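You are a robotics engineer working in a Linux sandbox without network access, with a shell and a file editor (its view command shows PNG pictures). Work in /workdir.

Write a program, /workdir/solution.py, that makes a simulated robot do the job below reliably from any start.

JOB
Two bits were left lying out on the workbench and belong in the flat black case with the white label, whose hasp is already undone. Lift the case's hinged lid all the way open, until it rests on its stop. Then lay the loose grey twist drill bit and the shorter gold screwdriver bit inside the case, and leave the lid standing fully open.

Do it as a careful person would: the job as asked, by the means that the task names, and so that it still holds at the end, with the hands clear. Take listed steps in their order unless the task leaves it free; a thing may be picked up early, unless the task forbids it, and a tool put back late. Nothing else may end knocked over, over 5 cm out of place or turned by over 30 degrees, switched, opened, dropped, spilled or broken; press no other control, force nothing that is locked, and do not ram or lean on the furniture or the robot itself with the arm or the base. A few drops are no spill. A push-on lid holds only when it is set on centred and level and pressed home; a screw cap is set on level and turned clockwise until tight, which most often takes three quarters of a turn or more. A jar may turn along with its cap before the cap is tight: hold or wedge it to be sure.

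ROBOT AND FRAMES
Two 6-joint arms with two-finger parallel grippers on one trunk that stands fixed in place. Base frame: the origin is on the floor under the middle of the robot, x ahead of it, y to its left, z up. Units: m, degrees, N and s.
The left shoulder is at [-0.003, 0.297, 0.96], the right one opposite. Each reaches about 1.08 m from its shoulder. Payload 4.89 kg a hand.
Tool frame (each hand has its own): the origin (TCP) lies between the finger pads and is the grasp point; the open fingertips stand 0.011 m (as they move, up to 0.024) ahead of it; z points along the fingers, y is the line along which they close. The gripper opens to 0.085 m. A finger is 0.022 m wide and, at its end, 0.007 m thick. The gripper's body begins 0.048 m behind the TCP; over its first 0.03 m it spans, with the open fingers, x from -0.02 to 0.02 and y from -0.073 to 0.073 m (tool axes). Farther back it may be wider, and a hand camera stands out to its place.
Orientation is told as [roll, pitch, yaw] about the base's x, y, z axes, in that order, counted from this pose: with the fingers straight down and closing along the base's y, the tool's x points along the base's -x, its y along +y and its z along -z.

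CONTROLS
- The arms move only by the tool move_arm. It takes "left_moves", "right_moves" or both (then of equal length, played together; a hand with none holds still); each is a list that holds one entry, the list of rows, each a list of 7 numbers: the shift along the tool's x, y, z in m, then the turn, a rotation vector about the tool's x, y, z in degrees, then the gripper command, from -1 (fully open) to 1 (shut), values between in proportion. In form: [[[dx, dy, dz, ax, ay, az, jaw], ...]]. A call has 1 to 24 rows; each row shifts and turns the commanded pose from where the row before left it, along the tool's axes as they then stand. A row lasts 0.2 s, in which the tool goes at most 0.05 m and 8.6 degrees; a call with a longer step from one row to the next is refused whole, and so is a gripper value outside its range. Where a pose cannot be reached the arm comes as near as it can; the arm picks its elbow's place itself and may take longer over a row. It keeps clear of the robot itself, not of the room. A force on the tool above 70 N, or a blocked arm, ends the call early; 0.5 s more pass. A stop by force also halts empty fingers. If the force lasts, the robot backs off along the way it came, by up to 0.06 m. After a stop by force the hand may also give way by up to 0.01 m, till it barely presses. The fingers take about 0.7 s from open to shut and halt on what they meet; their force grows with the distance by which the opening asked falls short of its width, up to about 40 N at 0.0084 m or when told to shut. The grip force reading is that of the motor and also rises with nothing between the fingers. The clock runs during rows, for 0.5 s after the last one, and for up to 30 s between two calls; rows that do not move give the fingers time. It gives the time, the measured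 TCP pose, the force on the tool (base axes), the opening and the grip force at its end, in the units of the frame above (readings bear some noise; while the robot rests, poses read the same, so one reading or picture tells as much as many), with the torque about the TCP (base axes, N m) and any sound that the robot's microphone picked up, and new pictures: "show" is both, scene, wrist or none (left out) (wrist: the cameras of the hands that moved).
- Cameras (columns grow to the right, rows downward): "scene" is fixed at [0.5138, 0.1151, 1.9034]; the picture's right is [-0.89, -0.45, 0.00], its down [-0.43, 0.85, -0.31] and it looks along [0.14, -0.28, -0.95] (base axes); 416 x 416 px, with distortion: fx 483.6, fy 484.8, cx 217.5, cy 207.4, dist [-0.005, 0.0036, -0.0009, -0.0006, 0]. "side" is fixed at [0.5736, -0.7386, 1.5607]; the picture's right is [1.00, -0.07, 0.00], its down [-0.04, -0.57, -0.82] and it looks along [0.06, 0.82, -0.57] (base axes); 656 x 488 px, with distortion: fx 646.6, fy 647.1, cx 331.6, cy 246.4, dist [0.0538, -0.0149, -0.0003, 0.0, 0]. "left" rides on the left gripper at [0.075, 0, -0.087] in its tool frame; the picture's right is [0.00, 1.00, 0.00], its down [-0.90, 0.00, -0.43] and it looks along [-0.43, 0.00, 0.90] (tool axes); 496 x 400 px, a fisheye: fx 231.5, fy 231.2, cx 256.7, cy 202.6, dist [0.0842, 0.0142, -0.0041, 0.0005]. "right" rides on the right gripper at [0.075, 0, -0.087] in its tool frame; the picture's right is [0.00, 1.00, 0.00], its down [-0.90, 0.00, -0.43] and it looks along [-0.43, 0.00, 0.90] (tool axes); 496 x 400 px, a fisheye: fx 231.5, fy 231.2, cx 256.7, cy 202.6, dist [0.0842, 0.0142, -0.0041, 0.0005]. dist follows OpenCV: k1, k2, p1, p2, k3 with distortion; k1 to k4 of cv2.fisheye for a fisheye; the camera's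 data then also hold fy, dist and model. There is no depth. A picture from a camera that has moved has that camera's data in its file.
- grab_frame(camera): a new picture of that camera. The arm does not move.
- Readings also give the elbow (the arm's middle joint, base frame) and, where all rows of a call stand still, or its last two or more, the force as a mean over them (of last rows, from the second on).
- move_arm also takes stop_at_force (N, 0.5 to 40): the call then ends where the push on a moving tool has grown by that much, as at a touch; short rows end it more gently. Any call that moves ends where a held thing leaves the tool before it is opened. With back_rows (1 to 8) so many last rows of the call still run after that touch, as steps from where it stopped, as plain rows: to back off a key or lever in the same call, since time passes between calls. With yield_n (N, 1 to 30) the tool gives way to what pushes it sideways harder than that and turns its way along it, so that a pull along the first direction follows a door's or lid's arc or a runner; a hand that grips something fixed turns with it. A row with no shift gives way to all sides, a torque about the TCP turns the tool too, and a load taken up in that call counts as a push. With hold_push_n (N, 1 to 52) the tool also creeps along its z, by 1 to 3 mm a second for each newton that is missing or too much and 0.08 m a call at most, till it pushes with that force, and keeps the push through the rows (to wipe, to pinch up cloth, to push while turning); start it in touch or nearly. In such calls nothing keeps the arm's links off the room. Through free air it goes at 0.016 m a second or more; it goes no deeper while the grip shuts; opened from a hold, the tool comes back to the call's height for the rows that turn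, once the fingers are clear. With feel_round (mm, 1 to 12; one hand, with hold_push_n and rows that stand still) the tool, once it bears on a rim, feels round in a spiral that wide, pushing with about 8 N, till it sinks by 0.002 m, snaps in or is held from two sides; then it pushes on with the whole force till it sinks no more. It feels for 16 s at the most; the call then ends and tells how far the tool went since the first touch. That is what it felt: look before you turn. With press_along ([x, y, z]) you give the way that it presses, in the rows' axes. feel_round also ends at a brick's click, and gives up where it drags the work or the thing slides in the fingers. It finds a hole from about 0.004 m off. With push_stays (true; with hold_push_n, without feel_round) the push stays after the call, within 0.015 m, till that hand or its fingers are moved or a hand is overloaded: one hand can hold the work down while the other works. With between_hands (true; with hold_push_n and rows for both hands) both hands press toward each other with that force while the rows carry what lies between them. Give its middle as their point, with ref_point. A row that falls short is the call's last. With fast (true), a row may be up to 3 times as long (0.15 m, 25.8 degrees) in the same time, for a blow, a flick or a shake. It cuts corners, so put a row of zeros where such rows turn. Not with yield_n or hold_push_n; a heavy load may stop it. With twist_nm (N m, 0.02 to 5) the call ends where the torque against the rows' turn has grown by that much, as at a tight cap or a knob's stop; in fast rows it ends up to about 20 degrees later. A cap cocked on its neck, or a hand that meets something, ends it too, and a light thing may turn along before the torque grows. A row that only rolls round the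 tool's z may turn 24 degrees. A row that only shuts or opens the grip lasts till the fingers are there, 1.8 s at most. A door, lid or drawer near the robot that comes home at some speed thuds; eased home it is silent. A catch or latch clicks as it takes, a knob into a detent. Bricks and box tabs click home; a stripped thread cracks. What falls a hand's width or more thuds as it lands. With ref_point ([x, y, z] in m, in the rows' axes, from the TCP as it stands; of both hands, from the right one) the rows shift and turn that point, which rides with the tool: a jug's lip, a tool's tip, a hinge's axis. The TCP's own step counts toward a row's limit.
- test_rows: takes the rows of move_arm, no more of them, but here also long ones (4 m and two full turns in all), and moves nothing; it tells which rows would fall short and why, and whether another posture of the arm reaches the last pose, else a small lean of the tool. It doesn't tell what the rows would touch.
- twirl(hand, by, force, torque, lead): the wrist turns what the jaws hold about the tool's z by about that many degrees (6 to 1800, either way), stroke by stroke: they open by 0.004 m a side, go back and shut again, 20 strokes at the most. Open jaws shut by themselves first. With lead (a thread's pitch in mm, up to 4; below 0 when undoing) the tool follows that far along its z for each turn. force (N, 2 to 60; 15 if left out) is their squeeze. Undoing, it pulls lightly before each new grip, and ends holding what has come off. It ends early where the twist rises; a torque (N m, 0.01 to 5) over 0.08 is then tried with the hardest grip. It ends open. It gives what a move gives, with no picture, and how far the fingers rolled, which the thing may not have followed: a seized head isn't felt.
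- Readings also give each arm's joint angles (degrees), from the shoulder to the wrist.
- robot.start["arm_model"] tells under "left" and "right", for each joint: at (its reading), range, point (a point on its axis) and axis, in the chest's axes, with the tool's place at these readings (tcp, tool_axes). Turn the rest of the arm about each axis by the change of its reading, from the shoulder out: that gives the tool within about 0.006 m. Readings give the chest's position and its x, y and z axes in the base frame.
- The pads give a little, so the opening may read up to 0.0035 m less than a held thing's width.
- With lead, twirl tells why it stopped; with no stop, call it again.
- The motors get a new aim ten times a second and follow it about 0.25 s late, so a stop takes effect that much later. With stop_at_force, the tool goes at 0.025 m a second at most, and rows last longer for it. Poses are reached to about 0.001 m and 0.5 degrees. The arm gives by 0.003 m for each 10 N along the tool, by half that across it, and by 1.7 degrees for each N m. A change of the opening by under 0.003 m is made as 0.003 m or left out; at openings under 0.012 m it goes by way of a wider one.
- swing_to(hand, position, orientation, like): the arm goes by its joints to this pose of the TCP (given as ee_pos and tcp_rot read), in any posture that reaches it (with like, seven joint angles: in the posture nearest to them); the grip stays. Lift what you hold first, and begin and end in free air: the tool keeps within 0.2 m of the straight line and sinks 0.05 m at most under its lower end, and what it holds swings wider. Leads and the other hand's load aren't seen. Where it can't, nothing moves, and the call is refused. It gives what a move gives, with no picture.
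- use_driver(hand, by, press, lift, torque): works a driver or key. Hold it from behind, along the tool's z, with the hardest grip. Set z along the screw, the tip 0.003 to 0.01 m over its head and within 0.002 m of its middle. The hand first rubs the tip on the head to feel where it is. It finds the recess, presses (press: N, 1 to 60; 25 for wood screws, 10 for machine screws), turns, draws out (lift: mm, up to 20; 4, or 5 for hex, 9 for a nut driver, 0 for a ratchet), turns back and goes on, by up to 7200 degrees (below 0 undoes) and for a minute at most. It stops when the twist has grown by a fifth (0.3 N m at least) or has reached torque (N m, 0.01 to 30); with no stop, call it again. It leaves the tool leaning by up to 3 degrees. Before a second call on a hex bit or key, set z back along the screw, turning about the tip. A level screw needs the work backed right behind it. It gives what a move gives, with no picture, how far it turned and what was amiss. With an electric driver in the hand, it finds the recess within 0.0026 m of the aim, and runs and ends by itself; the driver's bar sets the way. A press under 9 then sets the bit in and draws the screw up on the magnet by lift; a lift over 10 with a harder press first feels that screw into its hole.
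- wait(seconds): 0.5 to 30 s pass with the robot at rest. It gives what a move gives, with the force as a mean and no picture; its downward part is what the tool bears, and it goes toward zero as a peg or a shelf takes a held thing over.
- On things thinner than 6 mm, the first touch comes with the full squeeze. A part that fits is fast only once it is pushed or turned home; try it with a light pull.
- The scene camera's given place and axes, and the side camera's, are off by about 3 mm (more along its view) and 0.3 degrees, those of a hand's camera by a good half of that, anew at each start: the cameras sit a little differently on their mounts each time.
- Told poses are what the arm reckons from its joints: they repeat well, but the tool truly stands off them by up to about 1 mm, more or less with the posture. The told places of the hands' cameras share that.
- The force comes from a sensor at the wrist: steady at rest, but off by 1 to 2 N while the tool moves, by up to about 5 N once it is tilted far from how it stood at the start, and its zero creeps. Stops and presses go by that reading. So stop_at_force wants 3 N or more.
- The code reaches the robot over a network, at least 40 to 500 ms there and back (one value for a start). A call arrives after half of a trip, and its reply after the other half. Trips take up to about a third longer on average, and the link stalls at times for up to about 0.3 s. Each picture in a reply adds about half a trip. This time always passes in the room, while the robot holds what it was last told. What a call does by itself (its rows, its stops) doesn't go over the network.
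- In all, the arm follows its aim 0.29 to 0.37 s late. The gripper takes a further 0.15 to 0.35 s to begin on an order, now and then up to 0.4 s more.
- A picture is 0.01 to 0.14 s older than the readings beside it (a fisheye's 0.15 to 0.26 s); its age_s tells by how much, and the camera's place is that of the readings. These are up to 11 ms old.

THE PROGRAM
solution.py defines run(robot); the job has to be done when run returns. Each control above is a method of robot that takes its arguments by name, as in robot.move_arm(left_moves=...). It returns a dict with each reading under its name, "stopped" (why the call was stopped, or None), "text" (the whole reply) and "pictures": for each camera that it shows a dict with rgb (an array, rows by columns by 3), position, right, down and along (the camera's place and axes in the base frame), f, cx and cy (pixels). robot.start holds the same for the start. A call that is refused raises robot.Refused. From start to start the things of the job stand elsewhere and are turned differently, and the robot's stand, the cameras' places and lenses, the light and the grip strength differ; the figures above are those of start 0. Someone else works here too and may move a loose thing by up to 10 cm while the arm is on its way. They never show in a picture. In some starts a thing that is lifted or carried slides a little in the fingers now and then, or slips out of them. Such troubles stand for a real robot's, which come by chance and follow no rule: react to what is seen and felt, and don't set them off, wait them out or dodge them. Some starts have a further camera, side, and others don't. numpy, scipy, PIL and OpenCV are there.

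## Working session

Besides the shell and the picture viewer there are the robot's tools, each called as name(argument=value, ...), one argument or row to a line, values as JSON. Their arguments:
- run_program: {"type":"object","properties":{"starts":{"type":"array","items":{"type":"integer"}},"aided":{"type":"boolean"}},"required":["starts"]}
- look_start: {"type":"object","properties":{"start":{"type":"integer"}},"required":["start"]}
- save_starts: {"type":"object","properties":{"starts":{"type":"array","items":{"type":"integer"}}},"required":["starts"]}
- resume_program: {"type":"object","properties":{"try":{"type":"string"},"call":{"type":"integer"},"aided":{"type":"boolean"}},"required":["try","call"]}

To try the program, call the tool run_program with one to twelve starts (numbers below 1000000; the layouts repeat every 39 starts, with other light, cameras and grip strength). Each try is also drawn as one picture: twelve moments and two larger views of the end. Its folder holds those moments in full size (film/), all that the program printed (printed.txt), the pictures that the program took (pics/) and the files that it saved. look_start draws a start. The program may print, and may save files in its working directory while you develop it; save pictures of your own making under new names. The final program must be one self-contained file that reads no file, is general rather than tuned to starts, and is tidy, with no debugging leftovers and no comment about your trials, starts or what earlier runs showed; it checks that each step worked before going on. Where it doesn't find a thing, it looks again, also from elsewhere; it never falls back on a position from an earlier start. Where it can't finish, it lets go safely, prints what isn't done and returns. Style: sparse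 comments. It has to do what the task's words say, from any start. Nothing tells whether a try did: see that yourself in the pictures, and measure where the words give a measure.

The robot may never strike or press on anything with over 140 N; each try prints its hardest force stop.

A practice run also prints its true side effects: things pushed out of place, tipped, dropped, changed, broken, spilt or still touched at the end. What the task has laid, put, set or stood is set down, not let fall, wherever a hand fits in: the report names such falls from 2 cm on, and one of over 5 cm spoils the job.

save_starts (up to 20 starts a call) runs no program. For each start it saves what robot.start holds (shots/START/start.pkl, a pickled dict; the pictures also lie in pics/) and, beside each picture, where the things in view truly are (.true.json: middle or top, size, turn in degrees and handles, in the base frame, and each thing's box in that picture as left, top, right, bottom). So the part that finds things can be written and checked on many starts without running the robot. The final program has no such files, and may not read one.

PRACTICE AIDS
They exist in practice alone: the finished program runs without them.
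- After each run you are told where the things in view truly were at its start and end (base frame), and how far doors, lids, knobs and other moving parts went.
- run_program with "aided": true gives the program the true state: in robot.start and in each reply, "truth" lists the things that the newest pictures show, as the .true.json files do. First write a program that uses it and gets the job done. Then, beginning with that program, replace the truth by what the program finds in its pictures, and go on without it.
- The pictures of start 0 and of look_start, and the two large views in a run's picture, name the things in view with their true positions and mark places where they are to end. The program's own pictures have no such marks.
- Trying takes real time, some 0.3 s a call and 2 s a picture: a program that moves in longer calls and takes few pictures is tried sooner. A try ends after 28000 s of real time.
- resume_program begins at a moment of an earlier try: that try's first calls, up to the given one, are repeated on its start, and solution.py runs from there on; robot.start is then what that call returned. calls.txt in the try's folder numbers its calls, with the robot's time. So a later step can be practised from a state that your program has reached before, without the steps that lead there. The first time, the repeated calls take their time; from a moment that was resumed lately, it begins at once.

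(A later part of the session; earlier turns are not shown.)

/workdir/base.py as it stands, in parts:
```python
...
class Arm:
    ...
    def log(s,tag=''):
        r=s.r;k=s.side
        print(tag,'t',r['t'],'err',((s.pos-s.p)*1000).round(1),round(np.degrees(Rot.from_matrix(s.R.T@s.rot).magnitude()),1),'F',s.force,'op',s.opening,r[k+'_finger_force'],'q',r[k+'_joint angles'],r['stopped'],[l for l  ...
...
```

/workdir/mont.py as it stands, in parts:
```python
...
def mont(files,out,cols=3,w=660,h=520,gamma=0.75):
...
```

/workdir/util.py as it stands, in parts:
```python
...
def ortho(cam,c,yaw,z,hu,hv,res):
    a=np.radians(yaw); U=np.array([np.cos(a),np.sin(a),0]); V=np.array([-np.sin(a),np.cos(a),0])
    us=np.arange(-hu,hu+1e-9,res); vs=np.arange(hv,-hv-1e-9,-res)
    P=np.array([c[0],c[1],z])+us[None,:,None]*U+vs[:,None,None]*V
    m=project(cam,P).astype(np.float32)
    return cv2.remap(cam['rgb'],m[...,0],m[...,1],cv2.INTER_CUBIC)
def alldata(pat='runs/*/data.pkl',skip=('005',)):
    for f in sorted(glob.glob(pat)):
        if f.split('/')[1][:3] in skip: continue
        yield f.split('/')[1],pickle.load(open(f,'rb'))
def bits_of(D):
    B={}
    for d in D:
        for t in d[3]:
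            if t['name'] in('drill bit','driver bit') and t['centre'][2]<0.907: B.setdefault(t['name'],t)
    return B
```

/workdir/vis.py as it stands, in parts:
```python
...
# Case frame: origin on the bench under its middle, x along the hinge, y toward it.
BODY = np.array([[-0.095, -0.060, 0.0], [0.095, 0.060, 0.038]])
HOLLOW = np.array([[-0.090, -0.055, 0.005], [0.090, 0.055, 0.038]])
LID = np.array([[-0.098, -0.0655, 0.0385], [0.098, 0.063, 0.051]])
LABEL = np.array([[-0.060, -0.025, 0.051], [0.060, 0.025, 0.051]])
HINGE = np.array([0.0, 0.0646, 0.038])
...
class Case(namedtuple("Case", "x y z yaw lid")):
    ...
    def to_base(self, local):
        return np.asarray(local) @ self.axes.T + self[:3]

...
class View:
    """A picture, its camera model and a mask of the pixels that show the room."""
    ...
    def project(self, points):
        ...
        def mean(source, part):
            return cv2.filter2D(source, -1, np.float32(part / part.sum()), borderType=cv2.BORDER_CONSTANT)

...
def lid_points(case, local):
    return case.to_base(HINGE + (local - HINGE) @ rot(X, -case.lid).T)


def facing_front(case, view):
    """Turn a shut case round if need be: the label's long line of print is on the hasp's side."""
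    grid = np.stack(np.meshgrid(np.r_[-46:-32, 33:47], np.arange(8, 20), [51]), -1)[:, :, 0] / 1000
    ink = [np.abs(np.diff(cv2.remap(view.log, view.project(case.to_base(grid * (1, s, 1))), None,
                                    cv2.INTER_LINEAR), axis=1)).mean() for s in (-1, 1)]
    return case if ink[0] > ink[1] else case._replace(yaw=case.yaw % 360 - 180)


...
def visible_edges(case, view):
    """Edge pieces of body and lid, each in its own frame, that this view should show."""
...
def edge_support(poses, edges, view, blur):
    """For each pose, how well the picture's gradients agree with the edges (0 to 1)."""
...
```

```bash
cd /workdir && cat base.py e3.py util.py tcase.py mont.py
```

```text
import numpy as np, cv2, pickle
from scipy.spatial.transform import Rotation as Rot
DOWN = np.diag([-1.0, 1.0, -1.0])
Z = np.array([0, 0, 1.0])
def rot(axis, deg):
    axis=np.asarray(axis,float)
    return Rot.from_rotvec(axis/np.linalg.norm(axis)*np.radians(deg)).as_matrix()
def jaw(w): return float(np.clip(1-2*w/0.085,-1,1))
class Arm:
    def __init__(s, robot, side='right'):
        s.robot=robot; s.side=side; s.take(robot.start); s.p=s.pos.copy(); s.R=s.rot.copy(); s.w=0.085; s.n=0
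    def take(s,r):
        s.r=r; k=s.side
        s.pos=np.array(r[k+'_ee_pos']); s.rot=Rot.from_euler('xyz',r[k+'_tcp_rot'],degrees=True).as_matrix()@DOWN
        s.force=np.array(r[k+'_ft_force']); s.opening=r[k+'_opening']; return r
    def rows(s,way,step=0.04,turn=7):
        p,R,w=s.p,s.R,s.w; out=[]
        for q,Q,x in way:
            q=np.asarray(q,float)
            rv=Rot.from_matrix(R.T@Q).as_rotvec(degrees=True)
            n=max(1,int(np.ceil(max(np.linalg.norm(q-p)/step,np.linalg.norm(rv)/turn))))
            dR=Rot.from_rotvec(rv/n,degrees=True).as_matrix()
            for i in range(n):
                out.append([*(R.T@(q-p)/n),*(rv/n),jaw(x)]); R=R@dR
            p,R,w=q,Q,x
        return [[float(a) for a in r] for r in out],p,R,w
    def path(s,way,step=0.04,turn=7,**kw):
        rows,p,R,w=s.rows(way,step,turn)
        for i in range(0,len(rows),24):
            r=s.take(s.robot.move_arm(**{s.side+'_moves':[rows[i:i+24]]},**kw))
            if r['stopped']:
                s.p,s.R,s.w=s.pos.copy(),s.rot.copy(),w; 'stop_at_force' in kw or print('STOPPED',r['stopped']); return r
        s.p,s.R,s.w=p,R,w
        if np.linalg.norm(s.pos-p)>0.008: print('SHORT',s.pos-p); s.p,s.R=s.pos.copy(),s.rot.copy()
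        return r
    def go(s,p=None,R=None,w=None,**kw):
        return s.path([(s.p if p is None else p,s.R if R is None else R,s.w if w is None else w)],**kw)
    def log(s,tag=''):
        r=s.r;k=s.side
        print(tag,'t',r['t'],'err',((s.pos-s.p)*1000).round(1),round(np.degrees(Rot.from_matrix(s.R.T@s.rot).magnitude()),1),'F',s.force,'op',s.opening,r[k+'_finger_force'],'q',r[k+'_joint angles'],r['stopped'],[l for l in r['text'].split('\n') if 'sound' in l.lower()])
    def snap(s,*cams):
        for c in cams: s.robot.grab_frame(camera=c)
def tr(r,name):
    t=r['truth']; t=t['things'] if isinstance(t,dict) else t
    return next((x for x in t if x['name']==name),None)
def tipz(w): return 0.024-(0.0569-np.sqrt(0.0571**2-(w/2-0.0048)**2))*13/14
X=np.array([1.,0,0]); YY=np.array([0,1.,0])
def run(robot):
    DATA=[]; T={}
    def upd(r):
        for t in r['truth']:
            if t['name']=='drill bit':
                if t['centre'][2]<0.907: T['drill bit']=t
            elif t['name']=='drill bit case':
                if 'top' in t: T[t['name']]=t
            else: T[t['name']]=t
    def see(tag,cam='right'):
        r=robot.grab_frame(camera=cam); upd(r); DATA.append((tag,cam,r['pictures'][cam],r['truth'],a.pos.copy(),a.rot.copy(),a.opening)); return r
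    a=Arm(robot); l=Arm(robot,'left')
    lid=tr(robot.start,'drill bit case lid'); c=np.array(lid['centre']); c[1]+=0.001; c[2]=0; c0=c.copy(); upd(robot.start)
    l.go([0.33,0.27,1.32])
    Y=rot(Z,-22); H=np.array([0,0.0646,0.938])
    def case():
        t=T.get('drill bit case')
        return (np.array([*t['top'][:2],0]),rot(Z,t['yaw'])) if t else (c0,rot(Z,-22))
    LOOK=rot(X,15)@rot(YY,-12)@DOWN
    a.go(c+Y@[-0.02,-0.05,1.11],Y@LOOK); see('shut'); c,Y=case()
    R=rot(X,45)@rot(YY,-25)@DOWN
    def hook(phi,u,rho,w):
        K=H+rot(X,-phi)@[u,-rho,0]
        return c+Y@(K-R@[0.011,-w/2,tipz(w)]),Y@R,w
    def far(tag):
        a.go(c+Y@[-0.10,-0.03,1.14],Y@rot(X,15)@rot(YY,-15)@DOWN,0.085); see(tag); t=T['drill bit case lid']; print(tag,t['now'],((case()[0]-c0)*1000).round()[:2],T['drill bit case']['yaw'],end='; ')
    p,Q,w=hook(-6,0.044,0.136,0.06)
    a.go(p-0.05*Q[:,2]+[0,0,0.04],Q,w); a.go(p-0.04*Q[:,2]); see('pre')
    a.go(p,stop_at_force=6)
    a.path([hook(f,0.044,0.136+0.003*f/65,w) for f in np.arange(-3,66,4.)])
    p=hook(60,0.044,0.139,w)[0]; a.path([(p,Q,w),(p-0.06*Q[:,2],Q,w)])
    far('half'); c,Y=case(); th=T['drill bit case lid']['now']
    p,Q,w=hook(th-7,0,0.118,0.085)
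    a.path([(p-0.08*Q[:,2],Q,w),(p,Q,w)],step=0.025)
    a.path([hook(f,0,0.118,w) for f in np.r_[np.arange(th-3,104,4.),np.linspace(105,112,5)]])
    p=hook(105,0,0.118,w)[0]; a.path([(p,Q,w),(p-0.08*Q[:,2],Q,w)])
    far('open'); see('open','scene'); c,Y=case()
    LOOK2=rot(X,20)@rot(YY,-10)@DOWN
    for name,dy,u in (('drill bit',-0.06,-0.048),('driver bit',0.06,0.026)):
        a.go(c+[-0.13,dy,1.09],DOWN,0.085); see('survey')
        for k in range(3):
            b=T[name]; P=np.array(b['centre']); yaw=(b['yaw']+55)%180-55
            G=rot(Z,yaw)@DOWN
            a.go([P[0],P[1],0.9+0.075],G,0.03); see('hover '+name)
            if np.linalg.norm(np.array(T[name]['centre'])-P)<0.004: break
            print('MOVED',P,T[name]['centre'])
        a.go([P[0],P[1],0.9+0.036]); see('low '+name)
        a.go([P[0],P[1],0.9+0.018],step=0.001,stop_at_force=4); print('tip',round(a.pos[2]-tipz(0.03),4),end=' ')
        a.go(a.pos+[0,0,0.001]); a.go(w=0.0); print('grip',a.opening,end=' ')
        a.go(a.p+[0,0,0.055],step=0.015); see('held '+name)
        c,Y=case(); PR=Y@rot(X,10)@DOWN
        a.go(c+Y@[u,-0.005,0.985],Y@rot(X,18)@DOWN,step=0.03); see('over '+name)
        a.go(c+Y@[u,0,0.938],PR); a.go(c+Y@[u,0,0.922],step=0.001,stop_at_force=4); print('set',a.pos[2],a.opening,end=' ')
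        a.go(a.pos+[0,0,0.001]); a.go(w=0.02); a.go(c+Y@[u,-0.015,0.99],Y@rot(X,18)@DOWN,step=0.02)
        a.go(c+Y@[u+0.03,-0.03,1.02],Y@LOOK2); see('placed '+name)
    far('end')
    pickle.dump(DATA,open('data.pkl','wb'))
import json,pickle,glob,numpy as np
def truth(s):
    T={}
    for f in sorted(glob.glob(f'shots/{s}/pics/*.true.json')):
        for t in json.load(open(f))['things']:
            T.setdefault(t['name'],t)
    return T
def start(s): return pickle.load(open(f'shots/{s}/start.pkl','rb'))
import cv2
def project(cam,P):
    P=np.asarray(P,float); d=P-cam['position']
    x,y,z=d@cam['right'],d@cam['down'],d@cam['along']
    k=cam.get('dist',np.zeros(5))
    if cam.get('model')=='fisheye':
        r=np.hypot(x,y)+1e-12; th=np.arctan2(r,z); t2=th*th
        s=th*(1+t2*(k[0]+t2*(k[1]+t2*(k[2]+t2*k[3]))))/r
        u,v=x*s,y*s
    else:
        a,b=x/z,y/z; r2=a*a+b*b; g=1+r2*(k[0]+r2*(k[1]+r2*k[4]))
        u=a*g+2*k[2]*a*b+k[3]*(r2+2*a*a); v=b*g+k[2]*(r2+2*b*b)+2*k[3]*a*b
    return np.stack([cam['cx']+cam['f']*u,cam['cy']+cam.get('fy',cam['f'])*v],-1)
def loadpic(f):
    c={k:(np.array(v) if isinstance(v,list) else v) for k,v in json.load(open(f[:-4]+'.json')).items()}
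    c['rgb']=cv2.imread(f)[:,:,::-1].copy(); return c
def ortho(cam,c,yaw,z,hu,hv,res):
    a=np.radians(yaw); U=np.array([np.cos(a),np.sin(a),0]); V=np.array([-np.sin(a),np.cos(a),0])
    us=np.arange(-hu,hu+1e-9,res); vs=np.arange(hv,-hv-1e-9,-res)
    P=np.array([c[0],c[1],z])+us[None,:,None]*U+vs[:,None,None]*V
    m=project(cam,P).astype(np.float32)
    return cv2.remap(cam['rgb'],m[...,0],m[...,1],cv2.INTER_CUBIC)
def alldata(pat='runs/*/data.pkl',skip=('005',)):
    for f in sorted(glob.glob(pat)):
        if f.split('/')[1][:3] in skip: continue
        yield f.split('/')[1],pickle.load(open(f,'rb'))
def bits_of(D):
    B={}
    for d in D:
        for t in d[3]:
            if t['name'] in('drill bit','driver bit') and t['centre'][2]<0.907: B.setdefault(t['name'],t)
    return B
from util import alldata,start,truth
from vis import *
import time,sys
rng=np.random.default_rng(1)
if 'coarse' in sys.argv:
  for cam in ('scene','side','right'):
    out=[]
    for s in range(40):
        d=start(s); t=np.array(truth(s)['drill bit case lid']['centre']); v=View(d['pictures'][cam],(np.array(d['right_ee_pos']),DOWN,0.085) if cam=='right' else None)
        C=spot_shut_cases(v,np.array([0.75,0,0.9]),0.5); e=[np.hypot(c.x-t[0],c.y-t[1]) for _,c in C]
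        good=max([C[i][0] for i in range(3) if e[i]<0.02],default=0); bad=max([C[i][0] for i in range(3) if e[i]>0.05],default=0)
        sc,f=fit_case([v],C[0][1],(.005,.005,.01,3,0)); f=facing_front(f,v)
        out.append((good,bad,e[0],C[0][1].yaw+22,sc,np.hypot(f.x-t[0],f.y-t[1]-.001),f.z-.9,f.yaw+22))
    out=np.array(out); np.set_printoptions(precision=3,suppress=True,linewidth=150); print(cam,'\n',np.percentile(out,[0,5,50,95,100],axis=0))
else:
  E={}
  for run,D in alldata():
    for d in D:
        tag=d[0]+' '+d[1]
        c=[t for t in d[3] if t['name']=='drill bit case' and 'top' in t]; l=[t for t in d[3] if t['name']=='drill bit case lid']
        if not c or not l or tag.split()[0] in('hover','low','held','survey'): continue
        T=np.array([*c[0]['top'][:2],0.9,c[0]['yaw'],l[0]['now']]); v=View(d[2],d[4:7] if d[1]=='right' else None)
        sp=np.array([.006,.006,.003,2.5,5 if T[4]>5 else 0]); g=T+rng.uniform(-1,1,5)*sp*1.2
        t0=time.time(); sc,f=fit_case([v],g,sp); e=np.array(f)-T; e[:3]=e[:3]@rot(Z,-22)*1000
        E.setdefault(tag,[]).append([*e,sc])
  np.set_printoptions(precision=2,suppress=True,linewidth=170)
  for k,e in E.items(): e=np.array(e); print(k.ljust(24),'mean',e.mean(0),'max',np.abs(e[:,:5]).max(0),'minsc',e[:,5].min().round(2))
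  print(time.time()-t0)
import sys,cv2,numpy as np
def mont(files,out,cols=3,w=660,h=520,gamma=0.75):
    ims=[]
    for f in files:
        im=cv2.imread(f) if isinstance(f,str) else f
        s=min(w/im.shape[1],h/im.shape[0]); im=cv2.resize(im,None,fx=s,fy=s,interpolation=cv2.INTER_CUBIC if s>1 else cv2.INTER_AREA)
        im=(255*(im/255.)**gamma).astype(np.uint8)
        c=np.zeros((h,w,3),np.uint8); c[:im.shape[0],:im.shape[1]]=im[:h,:w]
        if isinstance(f,str): cv2.putText(c,f.split('/')[-1],(5,18),0,0.6,(0,255,255),2)
        ims.append(c)
    while len(ims)%cols: ims.append(np.zeros((h,w,3),np.uint8))
    cv2.imwrite(out,np.vstack([np.hstack(ims[i:i+cols]) for i in range(0,len(ims),cols)]))
if __name__=='__main__':
    mont(sys.argv[4:],'v/a.jpg',int(sys.argv[1]),int(sys.argv[2]),int(sys.argv[3]))
```

```bash
cd /workdir && ls runs && cat > ov.py <<'E'
from util import *
from vis import *
import sys
from mont import mont
ims=[]
runs=list(alldata())
for ri,tags in ((0,('half','open')),(5,('open','placed driver bit'))):
  run,D=runs[ri]
  for d in D:
    if d[0] not in tags or d[1]!='right': continue
    c=[t for t in d[3] if t['name']=='drill bit case' and 'top' in t]; l=[t for t in d[3] if t['name']=='drill bit case lid']
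    T=Case(*c[0]['top'][:2],0.9,c[0]['yaw'],l[0]['now']); v=View(d[2],d[4:7])
    body,lid=visible_edges(T,v)
    P=np.concatenate([T.to_base(body.reshape(-1,3)),lid_points(T,lid.reshape(-1,3))])
    px=v.project(P); lo=np.maximum(px.min(0)-15,0).astype(int); hi=(px.max(0)+15).astype(int)
    S=4
    im=cv2.resize(d[2]['rgb'][lo[1]:hi[1],lo[0]:hi[0],::-1],None,fx=S,fy=S,interpolation=cv2.INTER_CUBIC)
    im=(255*(im/255.)**0.6).astype(np.uint8)
    q=((px-lo+0.5)*S-0.5)
    for a,b in zip(q[::2],q[1::2]): cv2.line(im,tuple(a.astype(int)),tuple(b.astype(int)),(0,0,255),1)
    ims.append(im)
mont(ims,'v/a.jpg',2,900,750,1)
E
python3 ov.py
```

```text
003_start0
004_start0
005_start7
006_start0
006_start1
006_start2
006_start7
007_start2
007_start7
008_start44
008_start45
008_start47
008_start50
008_start53
008_start56
008_start60
008_start63
008_start66
008_start70
```

View /workdir/v/a.jpg

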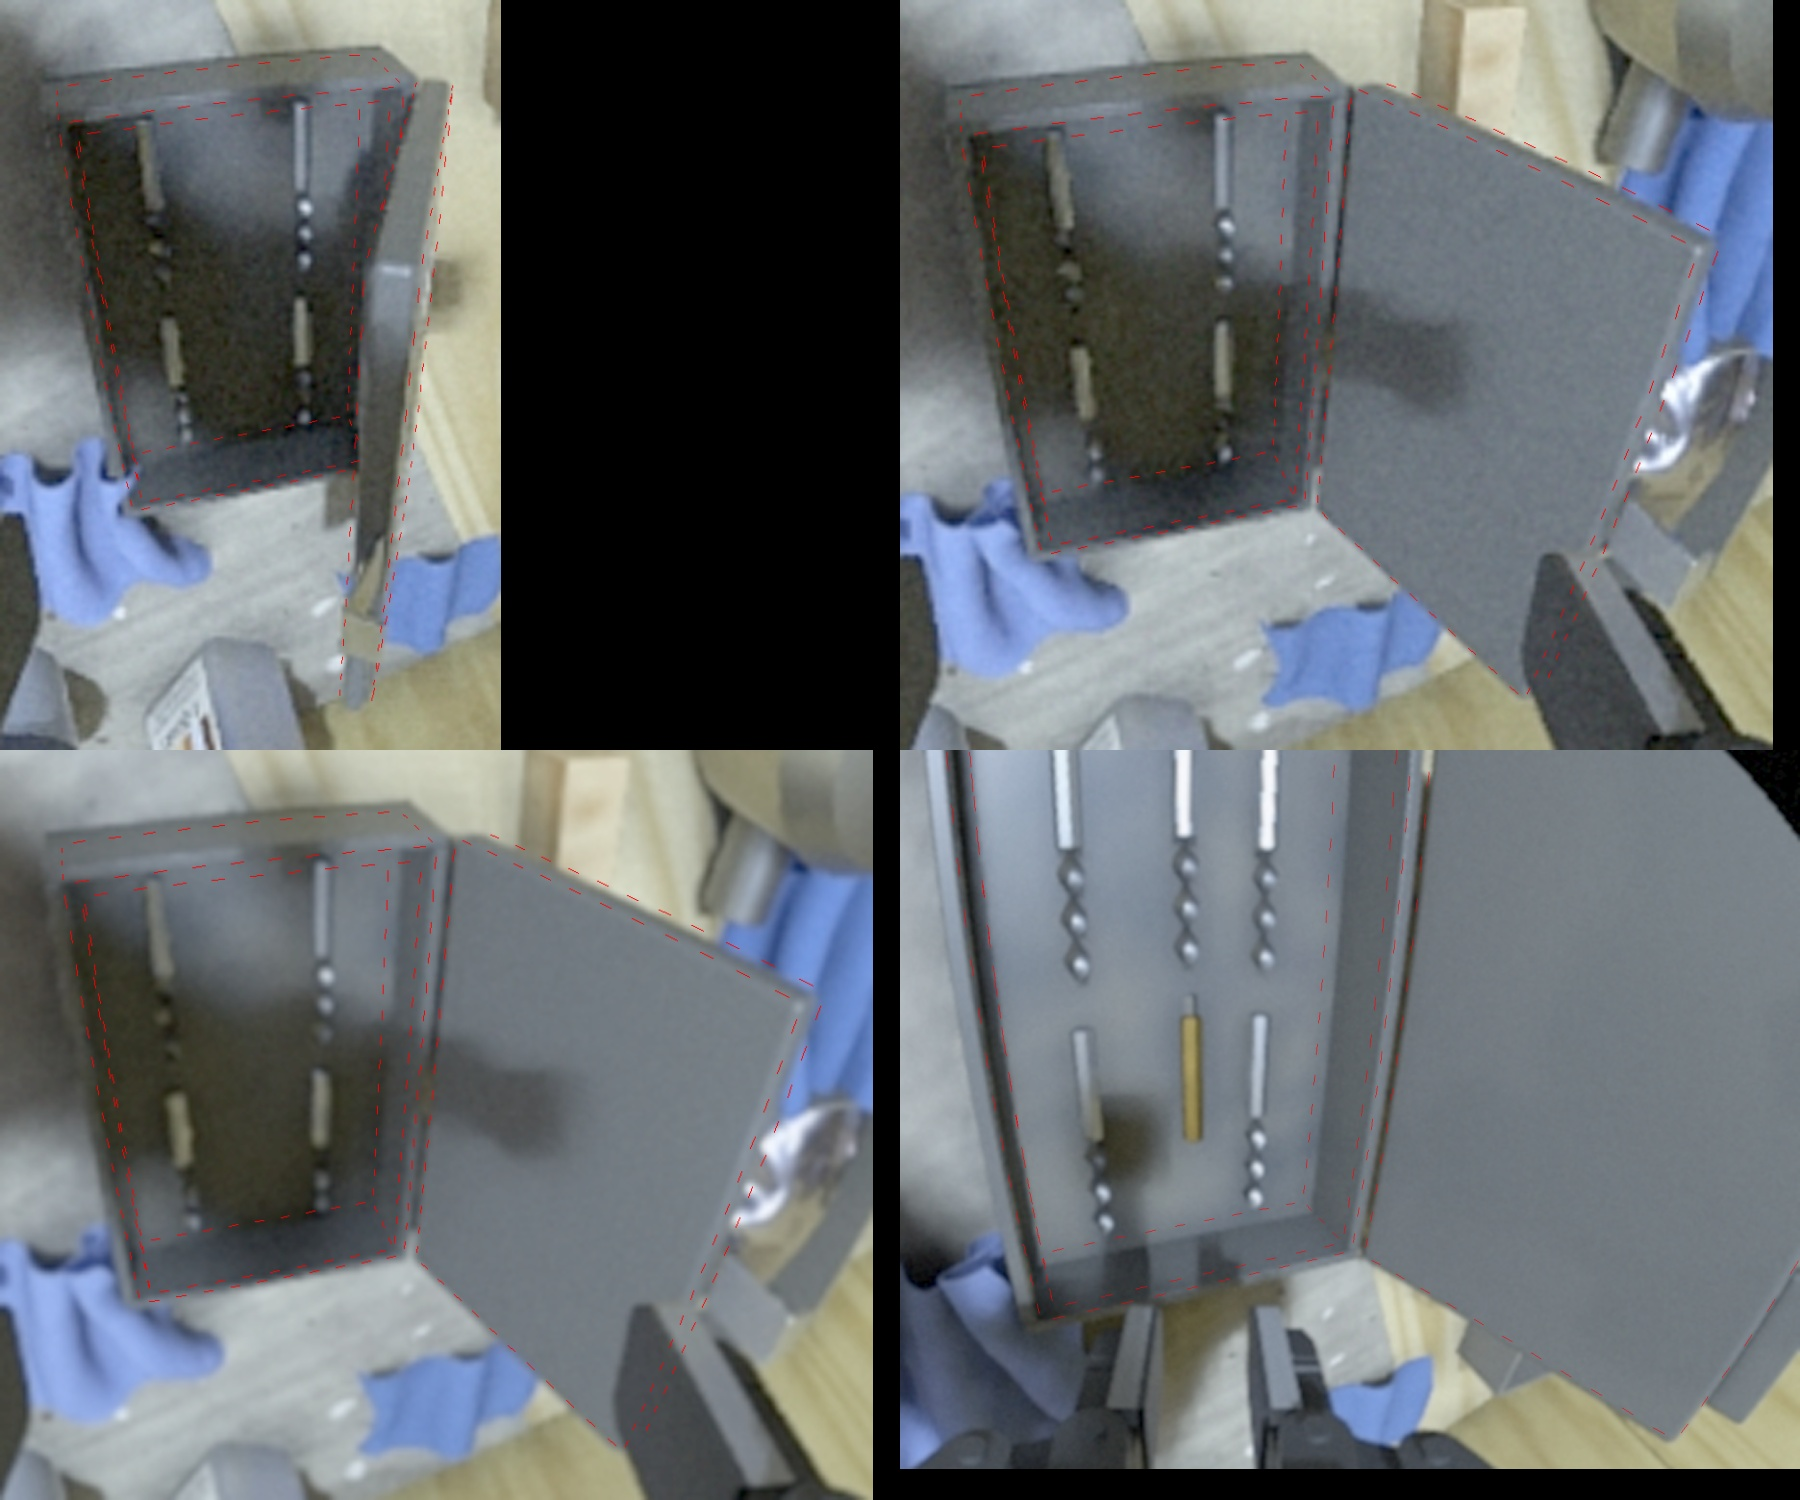

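```bash
cd /workdir && cat > cal2.py <<'E'
from util import *
import vis
from vis import *
S=[]
for run,D in alldata():
  for d in D:
    if d[0].split()[0] not in ('shut','half','open','placed','end','pre','over') or d[1]!='right': continue
    c=[t for t in d[3] if t['name']=='drill bit case' and 'top' in t]; l=[t for t in d[3] if t['name']=='drill bit case lid']
    if not c or not l: continue
    S.append((np.array([*c[0]['top'][:2],0.9,c[0]['yaw'],l[0]['now']]),View(d[2],d[4:7])))
S=S[::2]
print(len(S), c[0], l[0])
P=dict(bu=.099,bv=.064,bh=.038,hu=.095,hv=.060,hf=.005,lu=.098,lv0=.0655,lv1=.063,lz0=.0385,lz1=.051,Hv=.0646,Hz=.038,au=.06,av=.025)
def apply(P):
    BODY[:]=[[-P['bu'],-P['bv'],0],[P['bu'],P['bv'],P['bh']]]
    HOLLOW[:]=[[-P['hu'],-P['hv'],P['hf']],[P['hu'],P['hv'],P['bh']]]
    LID[:]=[[-P['lu'],-P['lv0'],P['lz0']],[P['lu'],P['lv1'],P['lz1']]]
    LABEL[:]=[[-P['au'],-P['av'],P['lz1']],[P['au'],P['av'],P['lz1']]]
    HINGE[:]=[0,P['Hv'],P['Hz']]
def sc(P):
    apply(P)
    return np.mean([edge_support(T[None],visible_edges(Case(*T),v),v,0.8)[0] for T,v in S])
for it in range(3):
    for k in P:
        ds=np.arange(-3,3.1,1)/1000 if it==0 else np.arange(-1,1.1,.5)/1000
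        r=[sc({**P,k:P[k]+d}) for d in ds]; P[k]+=ds[np.argmax(r)]
    print({k:round(float(v),4) for k,v in P.items()},max(r))
E
time python3 cal2.py
```

```text
54 {'name': 'drill bit case', 'top': [0.805, -0.045, 0.905], 'size': [0.186, 0.116], 'yaw': -22.0} {'name': 'drill bit case lid', 'centre': [0.841, 0.041, 0.999], 'handles': [[0.902, 0.045, 1.068]], 'moves': 'turns', 'axis': [-0.93, 0.37, 0.0], 'pivot': [0.829, 0.016, 0.938], 'now': 110.0, 'shut_open': [0.0, 110.0]}
{'bu': 0.099, 'bv': 0.064, 'bh': 0.037, 'hu': 0.095, 'hv': 0.06, 'hf': 0.006, 'lu': 0.099, 'lv0': 0.0655, 'lv1': 0.062, 'lz0': 0.0395, 'lz1': 0.05, 'Hv': 0.0646, 'Hz': 0.038, 'au': 0.06, 'av': 0.025} 0.4209101655631944
{'bu': 0.099, 'bv': 0.064, 'bh': 0.0375, 'hu': 0.095, 'hv': 0.06, 'hf': 0.0055, 'lu': 0.0995, 'lv0': 0.0655, 'lv1': 0.0625, 'lz0': 0.04, 'lz1': 0.05, 'Hv': 0.0646, 'Hz': 0.0385, 'au': 0.06, 'av': 0.0255} 0.42346863228929643
{'bu': 0.099, 'bv': 0.064, 'bh': 0.0375, 'hu': 0.095, 'hv': 0.06, 'hf': 0.0055, 'lu': 0.0995, 'lv0': 0.0655, 'lv1': 0.0625, 'lz0': 0.04, 'lz1': 0.05, 'Hv': 0.0646, 'Hz': 0.0385, 'au': 0.06, 'av': 0.0255} 0.42346863228929643
real	0m8.077s
user	0m7.715s
sys	0m0.545s
```

```bash
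cd /workdir && python3 - <<'E'
s=open('vis.py').read()
s=s.replace("BODY = np.array([[-0.095, -0.060, 0.0], [0.095, 0.060, 0.038]])","BODY = np.array([[-0.099, -0.064, 0.0], [0.099, 0.064, 0.038]])")
s=s.replace("HOLLOW = np.array([[-0.090, -0.055, 0.005], [0.090, 0.055, 0.038]])","HOLLOW = np.array([[-0.095, -0.060, 0.005], [0.095, 0.060, 0.038]])")
s=s.replace("LID = np.array([[-0.098, -0.0655, 0.0385], [0.098, 0.063, 0.051]])","LID = np.array([[-0.0995, -0.0655, 0.0395], [0.0995, 0.0625, 0.050]])")
s=s.replace("LABEL = np.array([[-0.060, -0.025, 0.051], [0.060, 0.025, 0.051]])","LABEL = np.array([[-0.060, -0.025, 0.050], [0.060, 0.025, 0.050]])")
s=s.replace("np.arange(8, 20), [51])","np.arange(8, 20), [50])")
open('vis.py','w').write(s)
E
python3 tcase.py
```

```text
shut right               mean [-0.88  0.16  0.12 -0.13  0.    0.56] max [3.05 2.19 3.05 0.77 0.  ] minsc 0.54
pre right                mean [-0.13 -0.5   0.45 -0.09  0.    0.45] max [2.53 2.24 2.4  0.75 0.  ] minsc 0.42
half right               mean [-1.29 -0.49 -0.44 -0.22  0.28  0.52] max [3.4  2.2  4.25 0.54 0.47] minsc 0.49
open right               mean [-0.96 -0.41 -0.97 -0.33 -1.03  0.45] max [3.68 1.8  2.56 1.26 1.55] minsc 0.41
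open scene               mean [-0.61 -0.96 -1.78 -0.05  0.82  0.49] max [ 8.66 12.    9.23  2.43  4.74] minsc 0.26
over drill bit right     mean [-0.64  0.36 -0.9  -0.13 -4.26  0.37] max [3.05 4.26 5.96 0.45 7.71] minsc 0.36
placed drill bit right   mean [-0.39 -0.79  0.95 -0.18  1.29  0.48] max [2.86 2.33 2.62 0.57 2.32] minsc 0.46
over driver bit right    mean [-1.59  2.97 -4.36 -0.24  1.44  0.45] max [4.63 5.19 5.97 0.67 3.02] minsc 0.44
placed driver bit right  mean [ 4.86  4.4  -5.67 -0.14  0.66  0.46] max [6.64 5.14 6.64 0.56 2.56] minsc 0.44
end right                mean [-0.96 -0.07 -1.15 -0.33 -1.16  0.45] max [3.38 1.68 2.64 0.8  1.85] minsc 0.42
0.1840970516204834
```

```bash
cd /workdir && cat > crops.py <<'E'
from util import *
import sys
rows=[]
for run,D in alldata():
    B=bits_of(D); row=[]
    sv=[d for d in D if d[0]=='survey']
    for name,i in (('drill bit',0),('driver bit',1)):
        b=B[name]
        for d in [sv[i]]+[d for d in D if d[0] in('hover '+name,'low '+name)]:
            im=ortho(d[2],b['centre'],b['yaw'],b['centre'][2],0.055,0.02,0.0004)
            row.append(im[...,::-1])
    rows.append(np.hstack(row))
cv2.imwrite('v/a.jpg',np.vstack(rows))
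E
python3 crops.py
```

```text
(no output)
```

View /workdir/v/a.jpg

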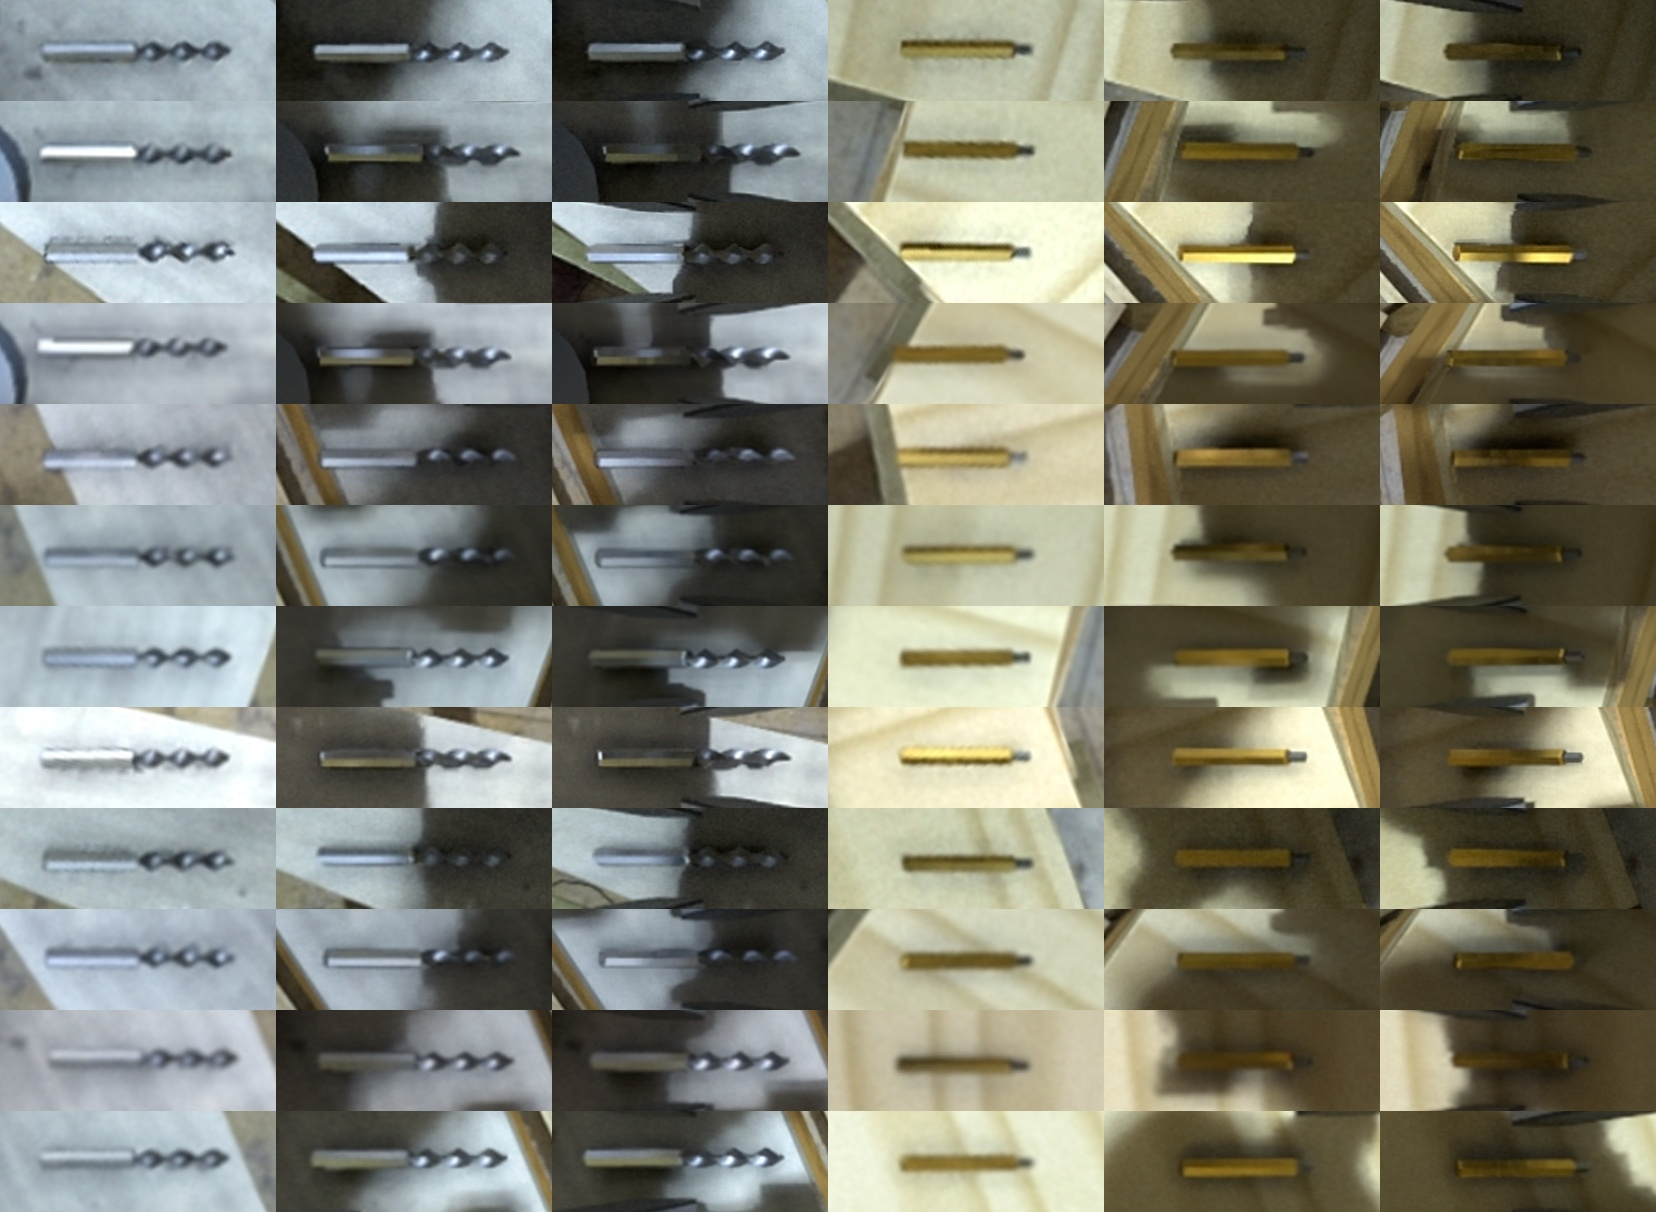

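```bash
cd /workdir && cat > full.py <<'E'
from util import *
from mont import mont
runs=list(alldata()); ims=[]
for ri in (0,4):
    D=runs[ri][1]
    for d in [d for d in D if d[0]=='survey']:
        ims.append(d[2]['rgb'][...,::-1].copy())
    d=[d for d in D if d[0]=='survey'][0]
    ims.append(ortho(d[2],d[4],-90,0.904,0.3,0.25,0.001)[...,::-1].copy())
mont(ims,'v/a.jpg',3,620,500,0.85)
E
python3 full.py
```

```text
(no output)
```

View /workdir/v/a.jpg

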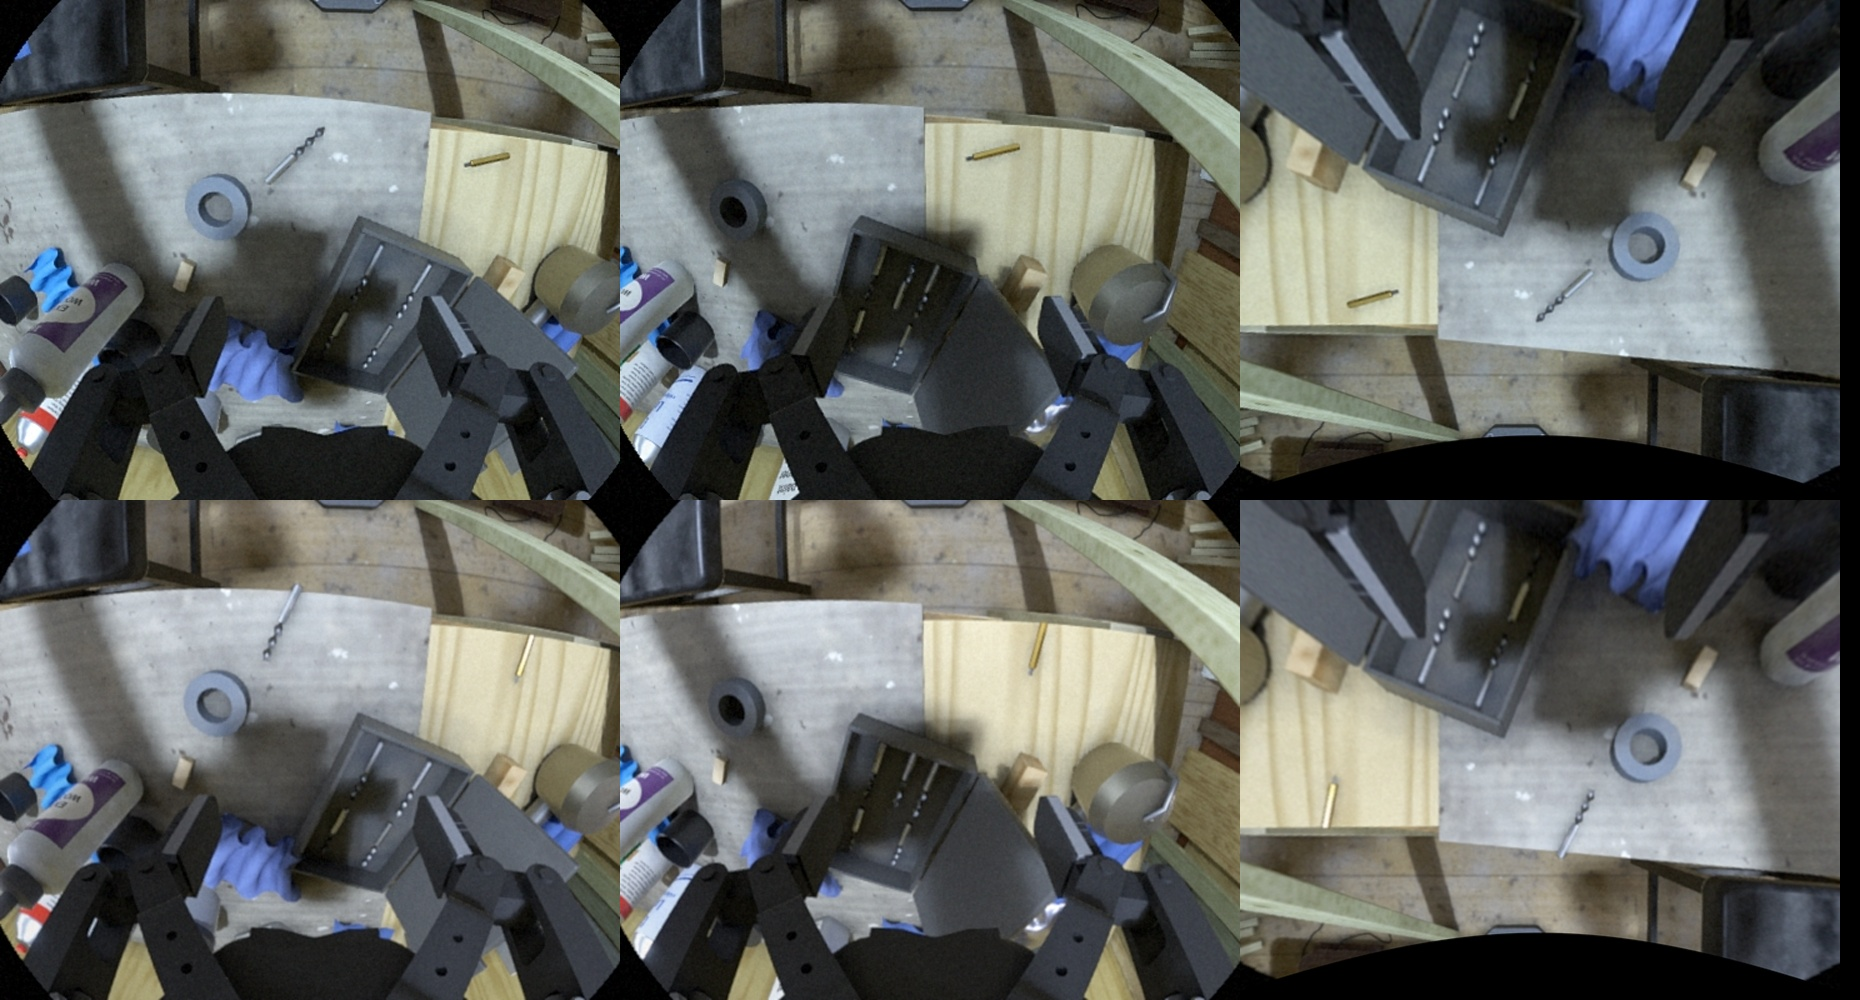

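```bash
cd /workdir && cat > avg.py <<'E'
from util import *
from mont import mont
out=[]
for name,i in (('drill bit',0),('driver bit',1)):
  for tag in ('survey','hover '+name):
    C=[]
    for run,D in alldata():
        b=bits_of(D)[name]
        d=[d for d in D if d[0]==tag][i if tag=='survey' else 0]
        im=np.log(ortho(d[2],b['centre'],b['yaw'],b['centre'][2],0.056,0.022,0.0005).astype(np.float32)+12)
        L=im.mean(2); W=im[...,0]-im[...,2]
        C.append(np.dstack([L-cv2.GaussianBlur(L,(0,0),8),W-cv2.GaussianBlur(W,(0,0),14),abs(np.gradient(L,axis=1)),abs(np.gradient(L,axis=0))]))
    ref=np.mean(C,0)
    for it in range(3):
        A=[]
        for c in C:
            k=[0,2,3] if i==0 else [1,3]
            r=cv2.matchTemplate(np.ascontiguousarray(c[...,k]),np.ascontiguousarray(ref[10:-10,10:-10][...,k]),cv2.TM_CCOEFF)
            _,_,_,(x,y)=cv2.minMaxLoc(r); A.append(np.roll(c,(10-y,10-x),(0,1)))
        ref=np.mean(A,0)
    out.append(np.hstack([np.clip(128+ref[...,0]*300,0,255),np.clip(128+ref[...,1]*250,0,255),np.clip(ref[...,2]*1800,0,255),np.clip(ref[...,3]*1200,0,255)]))
    if i==0: print(tag,np.round(ref[41:48,::2,0].mean(0)*100).astype(int)[50:100],np.round(ref[::2,50:100,3].mean(1)*100).astype(int))
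cv2.imwrite('v/a.png',cv2.resize(np.vstack(out).astype(np.uint8),None,fx=2,fy=2,interpolation=cv2.INTER_CUBIC))
E
python3 avg.py
```

```text
survey [  8   9  11  12  13   5 -16 -36 -45 -45 -34 -13   3   1 -16 -35 -41 -33
 -23 -22 -31 -41 -40 -24  -3   7  -3 -23 -36 -35 -29 -24 -28 -38 -44 -37
 -17  -1   0 -14 -35 -47 -43 -27  -7   6   8   7   5   3] [1 1 0 0 0 0 0 0 0 1 1 1 1 1 1 1 2 3 4 5 6 4 7 9 6 5 3 5 2 1 1 1 1 1 1 1 1
 1 1 1 1 1 1 1 1]
hover drill bit [ 19  19  19  21  17   4  -7 -14 -16 -14  -5   5   5  -6 -20 -27 -26 -23
 -20 -19 -19 -14  -7   3  12   8  -7 -21 -24 -22 -18 -17 -19 -17 -13  -3
   9  14   4 -16 -30 -34 -32 -26 -13   1   8   7   6   5] [ 4  3  2  1  1  1  1  1  1  2  1  2  2  2  2  2  4  5  4  8 15  7  2  9
  5  6 15  8  4  3  2  3  3  2  2  2  2  2  3  3  2  3  3  4  5]
```

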